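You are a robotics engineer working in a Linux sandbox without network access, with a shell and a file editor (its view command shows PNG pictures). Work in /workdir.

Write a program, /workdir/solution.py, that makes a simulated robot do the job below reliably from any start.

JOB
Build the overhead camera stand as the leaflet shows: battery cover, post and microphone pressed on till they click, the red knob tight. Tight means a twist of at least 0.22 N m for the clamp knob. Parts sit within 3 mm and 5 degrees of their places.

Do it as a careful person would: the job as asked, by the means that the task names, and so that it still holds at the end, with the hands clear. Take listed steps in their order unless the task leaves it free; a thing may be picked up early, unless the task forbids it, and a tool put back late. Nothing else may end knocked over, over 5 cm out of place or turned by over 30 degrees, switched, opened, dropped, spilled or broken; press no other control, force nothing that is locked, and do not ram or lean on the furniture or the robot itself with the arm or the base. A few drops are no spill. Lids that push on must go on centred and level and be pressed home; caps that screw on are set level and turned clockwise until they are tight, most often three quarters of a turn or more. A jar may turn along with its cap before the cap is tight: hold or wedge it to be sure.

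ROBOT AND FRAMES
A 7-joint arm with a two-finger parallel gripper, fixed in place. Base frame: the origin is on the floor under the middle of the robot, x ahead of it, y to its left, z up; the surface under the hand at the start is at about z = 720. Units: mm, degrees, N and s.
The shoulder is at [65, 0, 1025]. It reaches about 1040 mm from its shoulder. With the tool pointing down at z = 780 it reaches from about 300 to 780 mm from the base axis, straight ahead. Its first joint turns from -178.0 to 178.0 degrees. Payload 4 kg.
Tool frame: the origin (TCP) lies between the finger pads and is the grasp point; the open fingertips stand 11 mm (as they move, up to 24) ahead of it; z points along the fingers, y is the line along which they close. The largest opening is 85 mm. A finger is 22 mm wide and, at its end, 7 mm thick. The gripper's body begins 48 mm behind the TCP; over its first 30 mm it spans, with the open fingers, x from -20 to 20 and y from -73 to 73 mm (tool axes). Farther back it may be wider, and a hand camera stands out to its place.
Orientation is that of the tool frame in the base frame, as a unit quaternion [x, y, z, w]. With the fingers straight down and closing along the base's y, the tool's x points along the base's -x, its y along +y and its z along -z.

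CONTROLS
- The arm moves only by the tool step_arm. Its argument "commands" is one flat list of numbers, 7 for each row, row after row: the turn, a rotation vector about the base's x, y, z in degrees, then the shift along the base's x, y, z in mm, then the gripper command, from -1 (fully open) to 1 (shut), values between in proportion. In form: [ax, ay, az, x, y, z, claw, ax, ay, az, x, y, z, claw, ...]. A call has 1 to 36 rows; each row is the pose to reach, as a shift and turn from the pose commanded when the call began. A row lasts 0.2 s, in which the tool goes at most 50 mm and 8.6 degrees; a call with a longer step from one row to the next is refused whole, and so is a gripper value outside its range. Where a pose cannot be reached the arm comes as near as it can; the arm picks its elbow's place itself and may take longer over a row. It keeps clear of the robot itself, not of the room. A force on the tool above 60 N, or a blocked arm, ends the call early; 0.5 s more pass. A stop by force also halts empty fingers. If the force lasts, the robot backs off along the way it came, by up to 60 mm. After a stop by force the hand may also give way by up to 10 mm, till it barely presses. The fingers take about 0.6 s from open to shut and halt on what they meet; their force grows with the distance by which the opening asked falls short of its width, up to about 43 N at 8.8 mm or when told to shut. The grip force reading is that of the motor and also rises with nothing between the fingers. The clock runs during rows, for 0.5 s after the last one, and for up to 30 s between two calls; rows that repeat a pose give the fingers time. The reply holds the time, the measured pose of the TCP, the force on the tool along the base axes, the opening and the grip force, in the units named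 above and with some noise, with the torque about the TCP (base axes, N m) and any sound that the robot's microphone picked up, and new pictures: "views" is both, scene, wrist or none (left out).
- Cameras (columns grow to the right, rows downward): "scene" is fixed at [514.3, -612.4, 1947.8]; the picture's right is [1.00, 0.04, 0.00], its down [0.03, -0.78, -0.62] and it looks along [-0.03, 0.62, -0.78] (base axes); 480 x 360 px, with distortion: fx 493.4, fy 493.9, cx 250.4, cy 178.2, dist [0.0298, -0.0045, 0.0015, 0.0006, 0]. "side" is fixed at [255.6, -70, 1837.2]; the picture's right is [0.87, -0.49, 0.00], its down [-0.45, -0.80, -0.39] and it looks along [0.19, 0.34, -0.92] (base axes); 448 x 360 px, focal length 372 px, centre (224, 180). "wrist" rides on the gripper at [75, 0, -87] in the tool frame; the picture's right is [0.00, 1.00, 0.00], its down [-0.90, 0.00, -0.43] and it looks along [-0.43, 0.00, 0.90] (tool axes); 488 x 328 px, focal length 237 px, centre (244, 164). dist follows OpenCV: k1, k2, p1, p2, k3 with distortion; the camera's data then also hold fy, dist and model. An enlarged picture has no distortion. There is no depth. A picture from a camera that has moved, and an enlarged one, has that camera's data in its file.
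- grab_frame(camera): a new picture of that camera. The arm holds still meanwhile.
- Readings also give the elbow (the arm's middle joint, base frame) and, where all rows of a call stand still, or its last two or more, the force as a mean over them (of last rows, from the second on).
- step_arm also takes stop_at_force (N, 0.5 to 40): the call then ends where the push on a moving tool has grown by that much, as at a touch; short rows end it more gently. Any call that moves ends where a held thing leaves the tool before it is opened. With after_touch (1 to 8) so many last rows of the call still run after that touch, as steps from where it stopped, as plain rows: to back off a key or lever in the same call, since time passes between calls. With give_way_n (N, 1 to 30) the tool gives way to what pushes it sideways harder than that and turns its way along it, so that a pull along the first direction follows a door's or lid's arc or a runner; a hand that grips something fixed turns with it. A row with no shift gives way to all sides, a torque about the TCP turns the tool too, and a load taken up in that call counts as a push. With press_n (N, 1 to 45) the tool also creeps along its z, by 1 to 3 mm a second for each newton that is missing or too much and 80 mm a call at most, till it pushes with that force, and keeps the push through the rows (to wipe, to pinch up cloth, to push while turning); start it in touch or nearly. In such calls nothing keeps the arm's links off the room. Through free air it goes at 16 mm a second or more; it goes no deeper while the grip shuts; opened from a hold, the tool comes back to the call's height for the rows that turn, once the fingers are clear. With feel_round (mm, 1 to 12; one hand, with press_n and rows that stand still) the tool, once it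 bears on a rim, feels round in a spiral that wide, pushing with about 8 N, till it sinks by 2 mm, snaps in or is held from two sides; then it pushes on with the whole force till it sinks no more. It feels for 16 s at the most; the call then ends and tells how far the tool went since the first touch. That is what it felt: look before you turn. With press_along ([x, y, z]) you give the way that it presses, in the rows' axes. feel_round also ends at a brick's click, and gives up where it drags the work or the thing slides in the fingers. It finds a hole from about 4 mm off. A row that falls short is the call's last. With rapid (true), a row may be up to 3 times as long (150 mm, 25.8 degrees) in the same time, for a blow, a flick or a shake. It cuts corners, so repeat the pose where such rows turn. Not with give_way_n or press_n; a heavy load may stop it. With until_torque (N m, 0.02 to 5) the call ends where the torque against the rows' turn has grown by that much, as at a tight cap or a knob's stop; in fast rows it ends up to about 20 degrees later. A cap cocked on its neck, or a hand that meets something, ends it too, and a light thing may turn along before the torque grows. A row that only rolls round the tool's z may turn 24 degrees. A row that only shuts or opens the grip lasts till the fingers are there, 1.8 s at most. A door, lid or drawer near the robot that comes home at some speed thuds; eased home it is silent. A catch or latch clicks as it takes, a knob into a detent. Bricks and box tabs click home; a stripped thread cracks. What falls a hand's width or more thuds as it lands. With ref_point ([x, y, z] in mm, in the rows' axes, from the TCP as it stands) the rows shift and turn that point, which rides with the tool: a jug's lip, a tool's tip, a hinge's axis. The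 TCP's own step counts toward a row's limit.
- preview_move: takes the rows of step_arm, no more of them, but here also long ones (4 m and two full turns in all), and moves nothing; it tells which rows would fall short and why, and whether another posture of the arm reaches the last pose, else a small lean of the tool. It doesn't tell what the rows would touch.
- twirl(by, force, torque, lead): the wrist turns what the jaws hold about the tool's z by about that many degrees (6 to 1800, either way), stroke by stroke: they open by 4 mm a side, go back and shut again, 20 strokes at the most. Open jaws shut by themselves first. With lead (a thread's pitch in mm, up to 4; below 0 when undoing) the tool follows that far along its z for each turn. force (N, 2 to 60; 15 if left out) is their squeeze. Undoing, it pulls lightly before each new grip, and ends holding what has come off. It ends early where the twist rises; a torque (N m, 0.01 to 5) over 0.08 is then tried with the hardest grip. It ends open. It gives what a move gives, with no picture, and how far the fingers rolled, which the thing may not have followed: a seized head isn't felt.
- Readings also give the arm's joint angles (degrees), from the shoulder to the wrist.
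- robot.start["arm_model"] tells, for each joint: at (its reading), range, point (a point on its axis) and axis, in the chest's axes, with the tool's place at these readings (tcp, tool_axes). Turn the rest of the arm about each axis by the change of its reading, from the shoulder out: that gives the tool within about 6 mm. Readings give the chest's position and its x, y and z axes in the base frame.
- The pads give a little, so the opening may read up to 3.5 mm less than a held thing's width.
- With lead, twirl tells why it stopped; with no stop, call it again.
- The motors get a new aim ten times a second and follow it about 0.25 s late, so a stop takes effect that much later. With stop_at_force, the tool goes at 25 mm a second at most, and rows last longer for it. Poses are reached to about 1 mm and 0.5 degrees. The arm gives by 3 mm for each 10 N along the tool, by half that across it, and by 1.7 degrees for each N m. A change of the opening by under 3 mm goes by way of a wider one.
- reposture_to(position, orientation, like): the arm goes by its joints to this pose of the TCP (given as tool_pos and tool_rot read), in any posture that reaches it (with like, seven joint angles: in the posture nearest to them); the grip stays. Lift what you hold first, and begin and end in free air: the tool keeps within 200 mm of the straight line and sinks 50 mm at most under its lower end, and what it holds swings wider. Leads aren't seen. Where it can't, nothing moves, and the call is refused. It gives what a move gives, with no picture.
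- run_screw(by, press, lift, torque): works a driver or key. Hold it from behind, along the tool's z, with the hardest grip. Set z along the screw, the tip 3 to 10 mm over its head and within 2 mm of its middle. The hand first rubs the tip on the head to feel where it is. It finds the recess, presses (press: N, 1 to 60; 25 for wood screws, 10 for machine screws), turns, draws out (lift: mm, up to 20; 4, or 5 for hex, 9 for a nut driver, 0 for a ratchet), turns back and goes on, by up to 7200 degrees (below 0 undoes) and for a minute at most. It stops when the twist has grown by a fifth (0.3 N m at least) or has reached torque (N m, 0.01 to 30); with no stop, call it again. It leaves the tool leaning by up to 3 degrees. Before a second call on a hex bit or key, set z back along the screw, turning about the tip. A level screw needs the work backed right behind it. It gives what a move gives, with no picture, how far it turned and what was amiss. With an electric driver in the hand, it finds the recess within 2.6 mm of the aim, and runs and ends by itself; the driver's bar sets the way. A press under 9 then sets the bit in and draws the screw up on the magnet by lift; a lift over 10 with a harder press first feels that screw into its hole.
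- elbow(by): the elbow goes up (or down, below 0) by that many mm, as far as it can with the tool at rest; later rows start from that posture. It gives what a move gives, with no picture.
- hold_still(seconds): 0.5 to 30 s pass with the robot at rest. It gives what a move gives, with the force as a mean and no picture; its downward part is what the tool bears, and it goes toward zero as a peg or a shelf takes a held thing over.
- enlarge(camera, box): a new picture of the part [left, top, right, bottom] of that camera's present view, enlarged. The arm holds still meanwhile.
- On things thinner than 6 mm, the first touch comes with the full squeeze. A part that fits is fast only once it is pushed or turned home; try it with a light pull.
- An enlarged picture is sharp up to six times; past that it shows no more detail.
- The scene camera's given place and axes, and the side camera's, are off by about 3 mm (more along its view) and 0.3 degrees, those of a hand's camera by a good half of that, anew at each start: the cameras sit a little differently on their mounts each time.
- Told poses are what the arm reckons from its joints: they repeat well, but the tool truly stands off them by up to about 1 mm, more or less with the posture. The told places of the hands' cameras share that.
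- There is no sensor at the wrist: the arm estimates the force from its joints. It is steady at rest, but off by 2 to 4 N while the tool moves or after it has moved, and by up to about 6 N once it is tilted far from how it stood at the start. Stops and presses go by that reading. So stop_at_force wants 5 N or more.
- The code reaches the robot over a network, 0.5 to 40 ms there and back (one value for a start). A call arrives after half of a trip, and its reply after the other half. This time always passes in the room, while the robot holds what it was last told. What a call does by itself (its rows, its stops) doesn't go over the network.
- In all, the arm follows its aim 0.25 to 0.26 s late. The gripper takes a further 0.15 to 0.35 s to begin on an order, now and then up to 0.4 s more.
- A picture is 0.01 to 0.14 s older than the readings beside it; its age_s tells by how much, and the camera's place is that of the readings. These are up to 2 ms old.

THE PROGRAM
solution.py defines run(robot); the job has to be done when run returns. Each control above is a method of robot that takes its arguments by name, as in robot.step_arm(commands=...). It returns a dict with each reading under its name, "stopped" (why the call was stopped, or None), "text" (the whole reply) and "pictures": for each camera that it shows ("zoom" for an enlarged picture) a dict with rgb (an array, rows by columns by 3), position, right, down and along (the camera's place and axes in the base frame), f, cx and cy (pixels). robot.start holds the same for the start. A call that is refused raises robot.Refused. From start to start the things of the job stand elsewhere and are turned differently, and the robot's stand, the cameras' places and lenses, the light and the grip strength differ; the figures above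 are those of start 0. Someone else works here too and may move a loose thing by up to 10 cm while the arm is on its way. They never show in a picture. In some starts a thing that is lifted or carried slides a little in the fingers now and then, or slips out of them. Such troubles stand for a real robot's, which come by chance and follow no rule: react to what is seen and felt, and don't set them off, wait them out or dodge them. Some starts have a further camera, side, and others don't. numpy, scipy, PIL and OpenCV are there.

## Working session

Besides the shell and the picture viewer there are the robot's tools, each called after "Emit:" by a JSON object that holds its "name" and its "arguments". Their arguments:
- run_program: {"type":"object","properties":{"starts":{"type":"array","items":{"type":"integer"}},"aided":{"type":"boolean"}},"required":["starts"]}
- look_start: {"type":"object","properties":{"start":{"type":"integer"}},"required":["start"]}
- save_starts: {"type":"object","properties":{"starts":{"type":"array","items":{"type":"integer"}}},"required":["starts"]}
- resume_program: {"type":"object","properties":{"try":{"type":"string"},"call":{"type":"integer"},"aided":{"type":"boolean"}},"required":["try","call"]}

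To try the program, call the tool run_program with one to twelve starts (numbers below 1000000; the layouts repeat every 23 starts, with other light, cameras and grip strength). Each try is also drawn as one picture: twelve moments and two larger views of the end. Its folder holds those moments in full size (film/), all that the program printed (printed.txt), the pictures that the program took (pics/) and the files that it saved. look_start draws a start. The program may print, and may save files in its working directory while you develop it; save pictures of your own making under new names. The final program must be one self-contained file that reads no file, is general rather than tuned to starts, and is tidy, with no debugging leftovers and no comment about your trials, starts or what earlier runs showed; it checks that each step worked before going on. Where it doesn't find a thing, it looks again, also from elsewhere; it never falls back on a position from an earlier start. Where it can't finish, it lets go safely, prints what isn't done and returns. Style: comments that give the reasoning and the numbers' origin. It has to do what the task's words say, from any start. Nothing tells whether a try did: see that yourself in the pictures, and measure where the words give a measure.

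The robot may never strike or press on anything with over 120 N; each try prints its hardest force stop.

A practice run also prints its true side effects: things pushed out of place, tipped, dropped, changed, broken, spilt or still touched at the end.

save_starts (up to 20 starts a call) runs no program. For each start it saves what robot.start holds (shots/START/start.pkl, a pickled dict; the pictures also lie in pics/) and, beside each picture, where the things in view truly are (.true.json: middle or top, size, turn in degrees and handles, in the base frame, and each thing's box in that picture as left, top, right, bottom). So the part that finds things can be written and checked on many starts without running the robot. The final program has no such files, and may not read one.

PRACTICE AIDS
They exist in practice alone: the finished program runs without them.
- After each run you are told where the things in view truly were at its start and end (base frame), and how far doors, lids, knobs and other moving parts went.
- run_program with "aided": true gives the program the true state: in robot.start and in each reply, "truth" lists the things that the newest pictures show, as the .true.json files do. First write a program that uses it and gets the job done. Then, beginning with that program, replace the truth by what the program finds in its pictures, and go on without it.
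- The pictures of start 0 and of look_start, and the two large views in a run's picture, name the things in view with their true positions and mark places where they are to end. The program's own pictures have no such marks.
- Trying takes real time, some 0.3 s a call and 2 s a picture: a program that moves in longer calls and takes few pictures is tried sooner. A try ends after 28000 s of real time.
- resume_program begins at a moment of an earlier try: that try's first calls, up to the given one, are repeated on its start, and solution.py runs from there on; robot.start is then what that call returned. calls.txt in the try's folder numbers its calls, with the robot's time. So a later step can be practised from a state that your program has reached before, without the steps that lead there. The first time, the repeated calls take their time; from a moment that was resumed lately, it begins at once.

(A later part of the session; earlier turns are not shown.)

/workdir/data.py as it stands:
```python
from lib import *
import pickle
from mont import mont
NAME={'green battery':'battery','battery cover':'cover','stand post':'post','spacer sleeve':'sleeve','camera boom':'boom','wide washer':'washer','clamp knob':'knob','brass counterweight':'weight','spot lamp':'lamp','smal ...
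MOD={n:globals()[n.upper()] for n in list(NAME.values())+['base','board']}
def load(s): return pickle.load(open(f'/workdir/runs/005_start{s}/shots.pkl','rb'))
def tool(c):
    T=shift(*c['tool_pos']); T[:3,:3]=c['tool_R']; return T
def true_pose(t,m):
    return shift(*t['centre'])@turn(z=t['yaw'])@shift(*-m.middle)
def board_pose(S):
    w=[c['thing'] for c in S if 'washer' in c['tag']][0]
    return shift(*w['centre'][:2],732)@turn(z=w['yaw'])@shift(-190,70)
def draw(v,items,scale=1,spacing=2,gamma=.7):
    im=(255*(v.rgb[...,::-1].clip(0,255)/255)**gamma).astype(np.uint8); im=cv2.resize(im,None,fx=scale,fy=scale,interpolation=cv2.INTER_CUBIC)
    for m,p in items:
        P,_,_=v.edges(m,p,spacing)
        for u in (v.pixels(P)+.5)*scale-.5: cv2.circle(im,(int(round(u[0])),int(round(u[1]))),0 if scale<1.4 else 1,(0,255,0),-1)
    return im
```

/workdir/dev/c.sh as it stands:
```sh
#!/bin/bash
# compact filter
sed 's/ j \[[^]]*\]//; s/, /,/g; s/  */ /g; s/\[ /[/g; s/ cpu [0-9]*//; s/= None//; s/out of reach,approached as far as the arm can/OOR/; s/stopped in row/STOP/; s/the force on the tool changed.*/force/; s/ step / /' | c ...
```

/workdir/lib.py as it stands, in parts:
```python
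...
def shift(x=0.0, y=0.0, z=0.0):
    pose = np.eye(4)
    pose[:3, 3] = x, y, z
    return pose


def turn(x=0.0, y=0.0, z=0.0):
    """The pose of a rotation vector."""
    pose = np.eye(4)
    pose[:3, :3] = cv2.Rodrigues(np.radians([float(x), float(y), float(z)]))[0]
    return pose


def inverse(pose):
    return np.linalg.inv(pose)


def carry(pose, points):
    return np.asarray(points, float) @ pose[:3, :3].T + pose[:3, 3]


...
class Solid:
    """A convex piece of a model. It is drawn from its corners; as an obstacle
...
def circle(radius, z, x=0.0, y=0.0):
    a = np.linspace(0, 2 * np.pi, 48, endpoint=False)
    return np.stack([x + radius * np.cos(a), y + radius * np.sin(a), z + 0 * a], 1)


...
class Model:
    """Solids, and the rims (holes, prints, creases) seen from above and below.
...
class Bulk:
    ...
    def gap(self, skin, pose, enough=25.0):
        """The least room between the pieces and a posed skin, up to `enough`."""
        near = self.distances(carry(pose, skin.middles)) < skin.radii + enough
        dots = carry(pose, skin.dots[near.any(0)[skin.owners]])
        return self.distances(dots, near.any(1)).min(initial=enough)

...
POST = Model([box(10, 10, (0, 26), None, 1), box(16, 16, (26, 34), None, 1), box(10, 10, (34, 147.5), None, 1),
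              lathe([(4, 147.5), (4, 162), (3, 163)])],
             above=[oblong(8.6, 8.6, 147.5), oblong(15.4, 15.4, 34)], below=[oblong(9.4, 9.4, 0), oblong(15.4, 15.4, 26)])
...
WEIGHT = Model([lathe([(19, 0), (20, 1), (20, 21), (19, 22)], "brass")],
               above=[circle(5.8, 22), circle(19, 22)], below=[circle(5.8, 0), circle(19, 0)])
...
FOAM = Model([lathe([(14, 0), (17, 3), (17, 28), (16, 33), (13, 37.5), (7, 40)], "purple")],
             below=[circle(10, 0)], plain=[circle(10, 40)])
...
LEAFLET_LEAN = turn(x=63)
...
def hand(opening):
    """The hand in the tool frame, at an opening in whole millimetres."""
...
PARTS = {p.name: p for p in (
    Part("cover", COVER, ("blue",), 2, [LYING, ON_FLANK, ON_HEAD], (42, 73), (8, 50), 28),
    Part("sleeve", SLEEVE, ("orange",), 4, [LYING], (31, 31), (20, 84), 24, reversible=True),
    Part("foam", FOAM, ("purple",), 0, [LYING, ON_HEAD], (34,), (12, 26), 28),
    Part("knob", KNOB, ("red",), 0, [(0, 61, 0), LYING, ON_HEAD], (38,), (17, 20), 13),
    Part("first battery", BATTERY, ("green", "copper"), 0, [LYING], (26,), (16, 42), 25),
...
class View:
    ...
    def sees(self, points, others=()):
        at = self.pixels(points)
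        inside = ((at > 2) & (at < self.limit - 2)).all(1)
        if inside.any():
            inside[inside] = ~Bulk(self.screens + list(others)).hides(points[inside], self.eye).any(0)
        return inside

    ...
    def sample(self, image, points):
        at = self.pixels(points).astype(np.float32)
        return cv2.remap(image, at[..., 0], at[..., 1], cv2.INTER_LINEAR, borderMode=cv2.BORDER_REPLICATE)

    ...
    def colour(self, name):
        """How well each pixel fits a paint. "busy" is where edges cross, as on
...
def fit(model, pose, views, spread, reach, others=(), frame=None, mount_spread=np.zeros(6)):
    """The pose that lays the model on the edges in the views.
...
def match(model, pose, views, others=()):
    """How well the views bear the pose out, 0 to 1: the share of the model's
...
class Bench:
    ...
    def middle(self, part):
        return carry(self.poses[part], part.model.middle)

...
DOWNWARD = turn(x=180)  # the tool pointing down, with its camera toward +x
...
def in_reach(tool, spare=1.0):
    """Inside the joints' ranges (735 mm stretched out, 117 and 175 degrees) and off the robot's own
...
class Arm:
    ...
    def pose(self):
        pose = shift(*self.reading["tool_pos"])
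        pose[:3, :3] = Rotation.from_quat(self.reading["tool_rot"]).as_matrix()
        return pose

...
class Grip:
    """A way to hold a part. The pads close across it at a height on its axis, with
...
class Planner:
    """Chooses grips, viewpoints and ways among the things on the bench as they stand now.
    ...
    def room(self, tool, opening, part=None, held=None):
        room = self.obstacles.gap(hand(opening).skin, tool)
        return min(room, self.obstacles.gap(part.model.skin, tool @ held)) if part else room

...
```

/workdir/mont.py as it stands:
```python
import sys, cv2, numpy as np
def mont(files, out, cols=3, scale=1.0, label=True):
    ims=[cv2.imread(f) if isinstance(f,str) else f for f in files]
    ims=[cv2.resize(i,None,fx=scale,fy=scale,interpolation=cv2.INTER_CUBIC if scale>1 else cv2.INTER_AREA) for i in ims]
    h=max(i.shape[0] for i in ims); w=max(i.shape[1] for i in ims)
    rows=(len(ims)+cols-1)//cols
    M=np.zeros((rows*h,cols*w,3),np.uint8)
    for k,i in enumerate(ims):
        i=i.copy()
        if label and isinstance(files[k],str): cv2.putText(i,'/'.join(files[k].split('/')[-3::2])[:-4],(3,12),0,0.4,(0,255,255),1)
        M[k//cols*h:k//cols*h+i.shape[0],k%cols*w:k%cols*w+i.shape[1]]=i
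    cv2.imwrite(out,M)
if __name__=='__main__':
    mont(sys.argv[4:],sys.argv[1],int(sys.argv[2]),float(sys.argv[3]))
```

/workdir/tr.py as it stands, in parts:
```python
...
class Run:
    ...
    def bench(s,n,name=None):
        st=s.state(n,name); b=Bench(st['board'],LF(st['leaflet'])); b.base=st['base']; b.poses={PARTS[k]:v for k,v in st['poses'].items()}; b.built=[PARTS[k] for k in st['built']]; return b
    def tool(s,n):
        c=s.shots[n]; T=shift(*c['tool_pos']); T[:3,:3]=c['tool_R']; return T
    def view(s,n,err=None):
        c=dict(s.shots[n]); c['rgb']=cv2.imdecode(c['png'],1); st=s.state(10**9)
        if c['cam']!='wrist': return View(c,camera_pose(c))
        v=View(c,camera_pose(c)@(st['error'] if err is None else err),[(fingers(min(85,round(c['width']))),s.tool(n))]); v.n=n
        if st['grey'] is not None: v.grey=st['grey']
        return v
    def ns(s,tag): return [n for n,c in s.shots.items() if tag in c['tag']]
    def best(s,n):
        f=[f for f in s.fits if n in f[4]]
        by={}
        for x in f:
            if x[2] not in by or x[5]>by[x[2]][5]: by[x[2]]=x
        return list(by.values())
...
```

View /workdir/runs/020_start27/film.png

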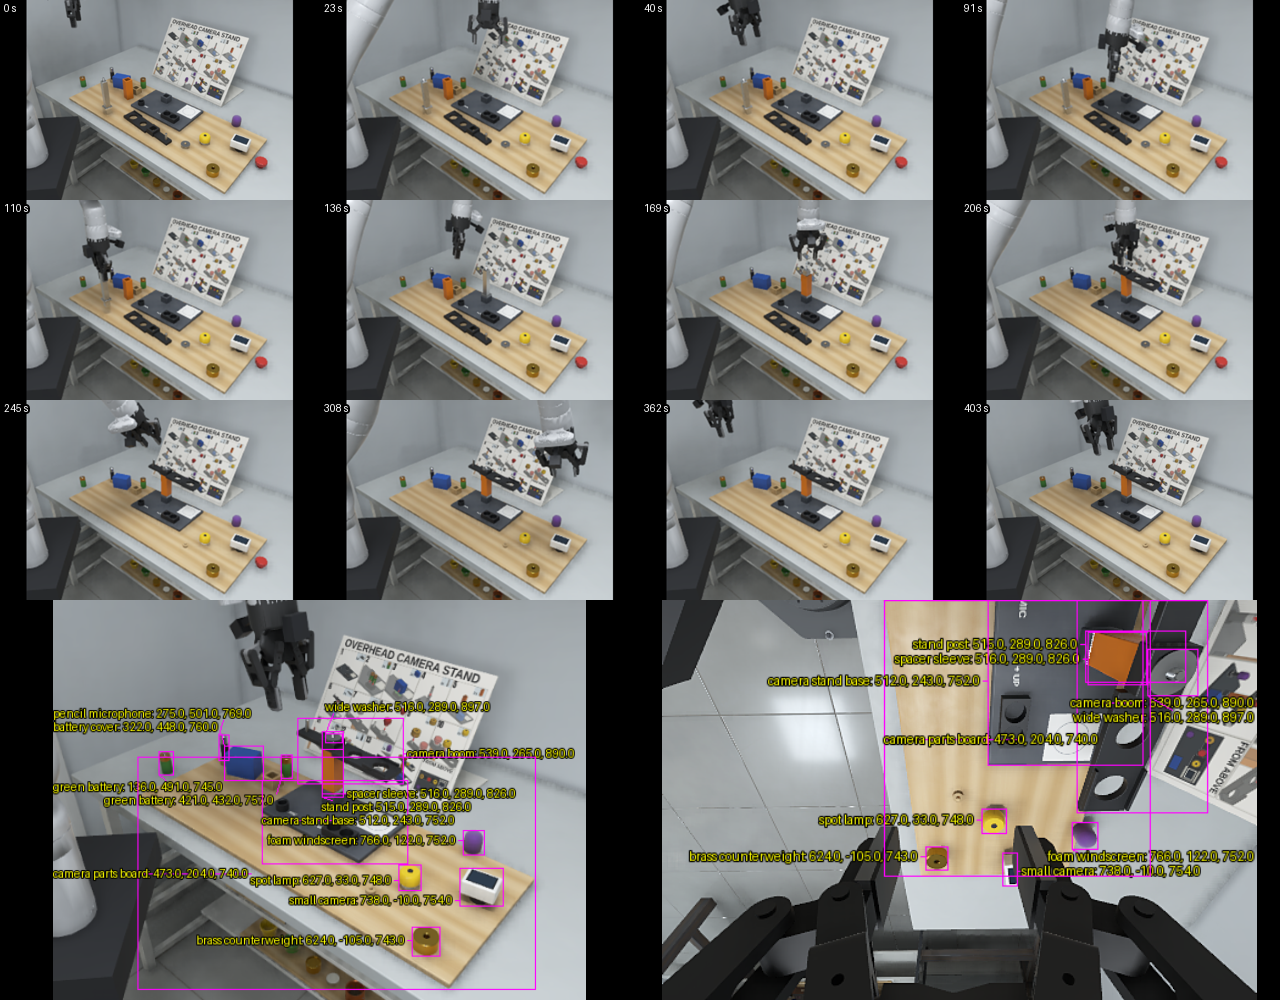

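```bash
cd /workdir && grep "weight" runs/020_start27/log.txt | head -8 | dev/c.sh; cat > tmp/q.py <<'E'
from tr import *
ims=[]
for nm in ('020_start27','018_start7'):
  R=Run(nm)
  for n in R.ns('look_closely:weight')[:2]:
    v=R.view(n); t=[t for t in R.shots[n]['truth'] if 'weight' in t['name']][0]; p=shift(*t['centre'])@shift(z=-11)
    ims+=[draw(v,[]),cv2.cvtColor((v.colour('brass')*255).astype(np.uint8),cv2.COLOR_GRAY2BGR)]
    hsv=cv2.cvtColor(v.rgb/v.grey,cv2.COLOR_RGB2HSV)
    for nme,P in (('top',circle(13,22)),('side',circle(20,10)),('out',circle(34,0))):
        P=carry(p,P); P=P[v.sees(P,[(WEIGHT,p)])]; print(n,nme,np.percentile(v.sample(hsv,P[None])[0],(10,90),axis=0).T.ravel())
mont(ims,'tmp/v.png',4); cv2.imwrite('tmp/v.png',cv2.resize(cv2.imread('tmp/v.png'),None,fx=.7,fy=.7))
E
OMP_NUM_THREADS=1 python3 -c "exec(open('tmp/q.py').read())"
```

```text
 < search weight = 0.20 [623.7 -103.4 736.9]/2 ERR [-0.5 2. 4.9] tilt 2.5/0 yaw 107.8/68.0
 weight MISSING
 < search weight = 0.48 [624.3 -104.6 731.7]/0 ERR [0.3 0.4 -0.3] tilt 0.0/0 yaw 56.4/67.0
 match weight 0.60 ERR [0.4 -0. 0.7] tilt 0.3/0 yaw 67.3/67.0
 match weight 0.55 ERR [0.1 -0.1 -0.2] tilt 0.0/0 yaw 66.8/67.0
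 < search weight = 0.60 [624.1 -105.1 731.8]/0 ERR [0.1 -0.1 -0.2] tilt 0.0/0 yaw 71.5/67.0
 < look_closely weight = True 
 weight [624.1 -105.1 731.8]/0 ERR [0.1 -0.1 -0.2] tilt 0.0/0 yaw 66.8/67.0
186 top [44.79 45.42  0.56  0.61  1.32  1.38]
186 side [32.92 35.6   0.47  0.78  0.78  0.97]
186 out [33.76 35.5   0.26  0.32  1.06  1.23]
188 top [41.22 41.73  0.69  0.71  0.66  0.74]
188 side [33.28 35.56  0.43  0.8   0.67  0.92]
188 out [33.44 35.74  0.3   0.37  0.89  1.1 ]
45 top [41.37 43.54  0.65  0.68  1.16  1.42]
45 side [32.97 41.34  0.43  0.64  0.54  0.81]
45 out [ 26.2  332.72   0.01   0.35   0.96   1.18]
47 top [41.07 41.7   0.68  0.7   0.89  1.06]
47 side [32.72 40.72  0.14  0.75  0.62  1.03]
47 out [ 32.75 243.38   0.02   0.35   0.65   1.26]
```

View /workdir/tmp/v.png

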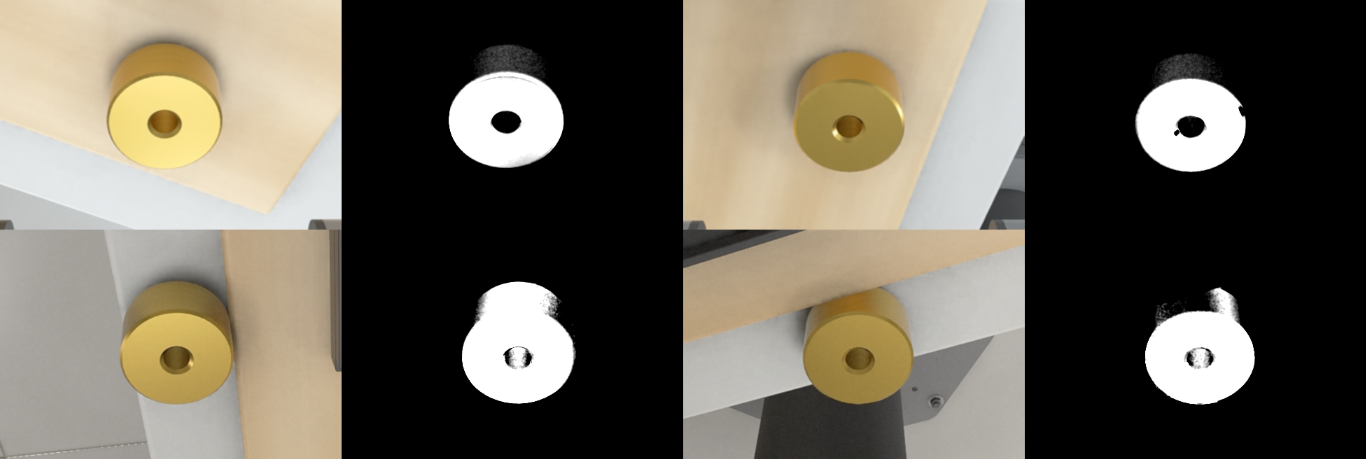

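```bash
cd /workdir && awk '/> lower foam/{p=1} /< lower foam/{p=0} p' runs/020_start10/log.txt | grep " 6.0 t\| 12.0 t\|lower" | dev/c.sh 110;  awk '/> tighten/{p=1} /< tighten/{p=0} p' runs/018_start2/log.txt | tail -9 | dev/c.sh 110; cat > tmp/q.py <<'E'
from tr import *
ims=[]
for nm,tag in (('020_start10','peek'),('020_start1','peek'),('018_start7','foam/look_at_held')):
  R=Run(nm)
  for n in R.ns(tag):
    v=R.view(n); t=[t for t in R.shots[n]['truth'] if 'foam' in t['name']][0]; T=R.tool(n); w=R.shots[n]['width']
    p=T@DOWNWARD; p[:3,3]=np.array(t['centre'])-(0,0,20); best=[]
    if 'aim' in R.shots[n]['tag']:
      for sx in (1,1.05,1.1,1.15,1.2,1.3):
        for dy in (0,1.2):
          for sz in (1,1.06):
            m=Model([Solid((FOAM.corners-(0,0,20))*(sx,(w+dy)/34,sz)+(0,0,20),'purple',True)])
            q=fit(m,p,[v],(.3,.3,.3,.5,.3,.5),2.5); best.append((round(match(m,q,[v]),2),sx,dy,sz,m,q))
      best.sort(key=lambda b:-b[0]); ims.append(draw(v,[best[0][4:]]))
    print(n,w,t['centre'][2],t['tilt'],[tuple(map(float,b[:4])) for b in best[:3]])
mont(ims[:4],'tmp/v.png',4); cv2.imwrite('tmp/v.png',cv2.resize(cv2.imread('tmp/v.png'),None,fx=.8,fy=.8))
E
OMP_NUM_THREADS=1 python3 -c "exec(open('tmp/q.py').read())"
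```

```text
> lower foam [410. 345.6 829.5]/179 @ 364
 . 368 16 6.0 t 595.8 [410.3,346.0,852.8] F [-0.6,1.8,-1.2] Mz -0.13 w 27.6 2.3 STOP 10: force
> lower foam [410.2 346.4 830.1]/179 @ 393
 . 397 16 6.0 t 631.3 [409.8,346.9,851.9] F [0.2,1.5,0.6] Mz -0.05 w 27.2 1.8 STOP 11: force
 . 398 15 12.0 t 634.8 [408.9,346.4,832.1] F [-2.3,2.9,5.4] Mz 0.12 w 27.2 2.5 
> lower foam [409.6 345.7 829.3]/179 @ 422
 . 426 16 6.0 t 670.4 [409.0,345.7,853.4] F [-1.1,5.1,0.6] Mz -0.01 w 23.6 5.4 STOP 10: force
> lower foam [410. 346.4 829. ]/179 @ 450
 . 454 16 6.0 t 704.6 [410.0,346.7,853.6] F [-0.6,1.7,2.0] Mz 0.08 w 22.8 6.9 STOP 10: force
 . 514 2 t 860.7 [620.7,89.8,933.3] F [-2.3,-2.1,6.2] Mz 0.17 yaw -43.9 w 37.6 20.2 
 . 515 2 t 861.6 [620.7,89.7,933.2] F [-2.5,-2.1,6.2] Mz 0.16 yaw -53.7 w 37.6 19.7 
 . 516 2 t 862.5 [620.8,89.6,933.1] F [-2.4,-0.8,6.0] Mz 0.21 yaw -63.9 w 37.6 19.4 
 . 517 2 t 863.4 [620.8,89.6,933.1] F [-1.9,-0.6,5.3] Mz 0.09 yaw -73.7 w 37.6 20.2 
 . 518 2 t 864.4 [620.8,89.7,932.9] F [-1.4,-0.7,5.5] Mz 0.21 yaw -83.7 w 37.6 19.7 
 . 519 2 t 865.3 [620.9,89.6,932.8] F [-1.7,-1.9,4.5] Mz 0.29 yaw -93.7 w 37.6 19.8 
 . 520 2 t 866.2 [620.7,89.4,932.3] F [-1.1,0.2,3.5] Mz 0.3 yaw -103.7 w 37.2 18.8 
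 . 521 2 t 867.2 [620.7,89.6,932.0] F [-0.7,-0.9,3.9] Mz 0.36 yaw -113.2 w 36.7 18.0 
 . 522 2 t 868.8 [620.5,89.6,931.9] F [1.0,-0.7,-1.0] Mz -0.04 yaw -113.2 w 47.9 0.0 
362 27.6 857.0 0 [(0.75, 1.0, 0.0, 1.0), (0.69, 1.0, 0.0, 1.06), (0.69, 1.05, 0.0, 1.0)]
370 27.6 859.0 2 []
371 27.6 859.0 2 []
373 27.6 784.0 2 []
391 27.2 858.0 0 [(0.74, 1.0, 1.2, 1.0), (0.68, 1.0, 0.0, 1.0), (0.65, 1.0, 1.2, 1.06)]
399 27.2 836.0 7 []
401 27.6 880.0 7 []
403 27.6 803.0 8 []
420 24.0 857.0 1 [(0.74, 1.0, 0.0, 1.0), (0.69, 1.0, 1.2, 1.0), (0.68, 1.0, 0.0, 1.06)]
428 24.0 859.0 4 []
429 24.0 859.0 4 []
431 24.0 783.0 4 []
448 22.8 857.0 1 [(0.76, 1.0, 0.0, 1.0), (0.73, 1.0, 1.2, 1.0), (0.71, 1.0, 0.0, 1.06)]
456 22.8 858.0 1 []
457 22.8 858.0 1 []
459 22.8 782.0 1 []
342 29.4 857.0 0 [(0.76, 1.0, 0.0, 1.0), (0.72, 1.0, 1.2, 1.0), (0.68, 1.05, 0.0, 1.0)]
351 31.4 864.0 9 []
352 31.4 864.0 9 []
354 30.1 801.0 3 []
444 30.4 858.0 0 [(0.75, 1.0, 0.0, 1.0), (0.69, 1.0, 1.2, 1.0), (0.63, 1.0, 0.0, 1.06)]
511 31.4 856.0 1 [(0.73, 1.0, 1.2, 1.0), (0.71, 1.0, 0.0, 1.0), (0.61, 1.05, 0.0, 1.0)]
```

View /workdir/tmp/v.png

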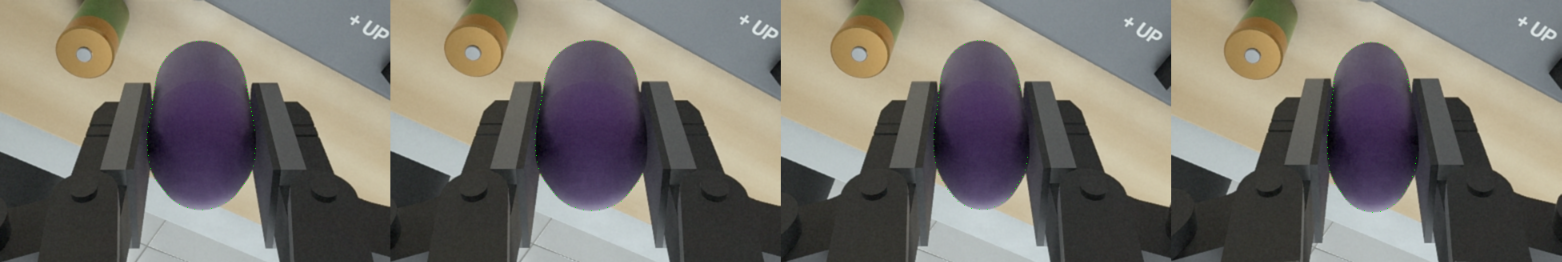

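```bash
cd /workdir && grep "post" runs/020_start12/log.txt | head -5 | dev/c.sh; cat > tmp/q.py <<'E'
from tr import *
R=Run('020_start12'); b=R.bench(1000); P=PARTS['post']; pose=b.poses[P]; pl=Planner(b,P)
F=inverse(b.leaflet@inverse(LEAFLET_LEAN)); print('foot',carry(F@pose,(0,0,0)),'tip',carry(F@pose,(0,0,163)),'cover',carry(F,b.middle(PARTS['cover'])))
spin=min(range(0,360,90),key=lambda s:-(pose@turn(z=s))[2,0])
for sp,sg in ((spin,1),(spin+180,-1)):
  for h in (13,47,70,100,135):
    print(sg,h,end=': ')
    for pitch in range(80,171,10):
        g=Grip(P,sp,sg*pitch,h,4); t=pose@g.tool
        print('%d%s%.0f/%.0f'%(pitch,'+' if in_reach(t) else 'x',pl.room(t,28),POST.bulk.gap(hand(28).skin,g.tool)),end=' ')
    print()
E
OMP_NUM_THREADS=1 python3 -c "exec(open('tmp/q.py').read())"
```

```text
 < search post = 0.67 [489.3 508.1 738. ]/93 ERR [-0.7 2.1 0.7] tilt 93.0/93 yaw -137.5/-138.0
 post [489.3 508.1 738. ]/93 ERR [-0.7 2.1 0.7] tilt 93.0/93 yaw -137.5/-138.0
> do post @ 56
 > fetch post @ 56
 match post 0.73 ERR [-1.5 0.6 2.8] tilt 93.6/93 yaw -157.4/-138.0
foot [-279.88   -3.66   18.02] tip [-247.69  155.91    9.47] cover [-372.13  -23.29   40.27]
1 13: 80x11/-1 90x8/2 100x5/1 110x1/1 120x-0/1 130x-2/2 140x-5/3 150x-10/4 160x-24/4 170x-24/4 
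1 47: 80x-1/1 90x-2/2 100x1/-1 110x9/-2 120x4/-2 130x1/-2 140x-12/-2 150x-14/-2 160x-23/-2 170x-23/-2 
1 70: 80x-2/4 90x-2/4 100x-2/4 110x-1/4 120x-2/4 130x4/-0 140x-5/-0 150x-9/-0 160x-24/-1 170x-24/-3 
1 100: 80x-1/4 90x-1/4 100x-2/4 110x-2/4 120x-1/4 130x-2/4 140x-2/4 150x-11/-2 160x-24/-5 170x-24/-3 
1 135: 80x-1/4 90x-0/4 100x-1/4 110x2/4 120x-2/4 130x-2/4 140x-2/-3 150x-13/-8 160x-24/-9 170x-24/-10 
-1 13: 80x2/-1 90+4/2 100+5/1 110+1/1 120+-0/1 130x-2/2 140x-4/3 150x-11/4 160x-9/4 170x-13/4 
-1 47: 80x-1/1 90x-2/2 100+1/-1 110+9/-2 120+4/-2 130x2/-2 140x-0/-2 150x-4/-2 160x-13/-2 170x-14/-2 
-1 70: 80x-2/4 90x-2/4 100+-2/4 110+-1/4 120+-2/4 130x4/-0 140x2/-0 150x-2/-0 160x-5/-1 170x-15/-3 
-1 100: 80x-1/4 90x-1/4 100+-2/4 110+-2/4 120+-1/4 130+-2/4 140x-2/4 150x-2/-2 160x-3/-5 170x-16/-3 
-1 135: 80x6/4 90x-0/4 100x-1/4 110+1/4 120+-2/4 130+-2/4 140x-2/4 150x-0/-7 160x0/-9 170x-18/-10 
```

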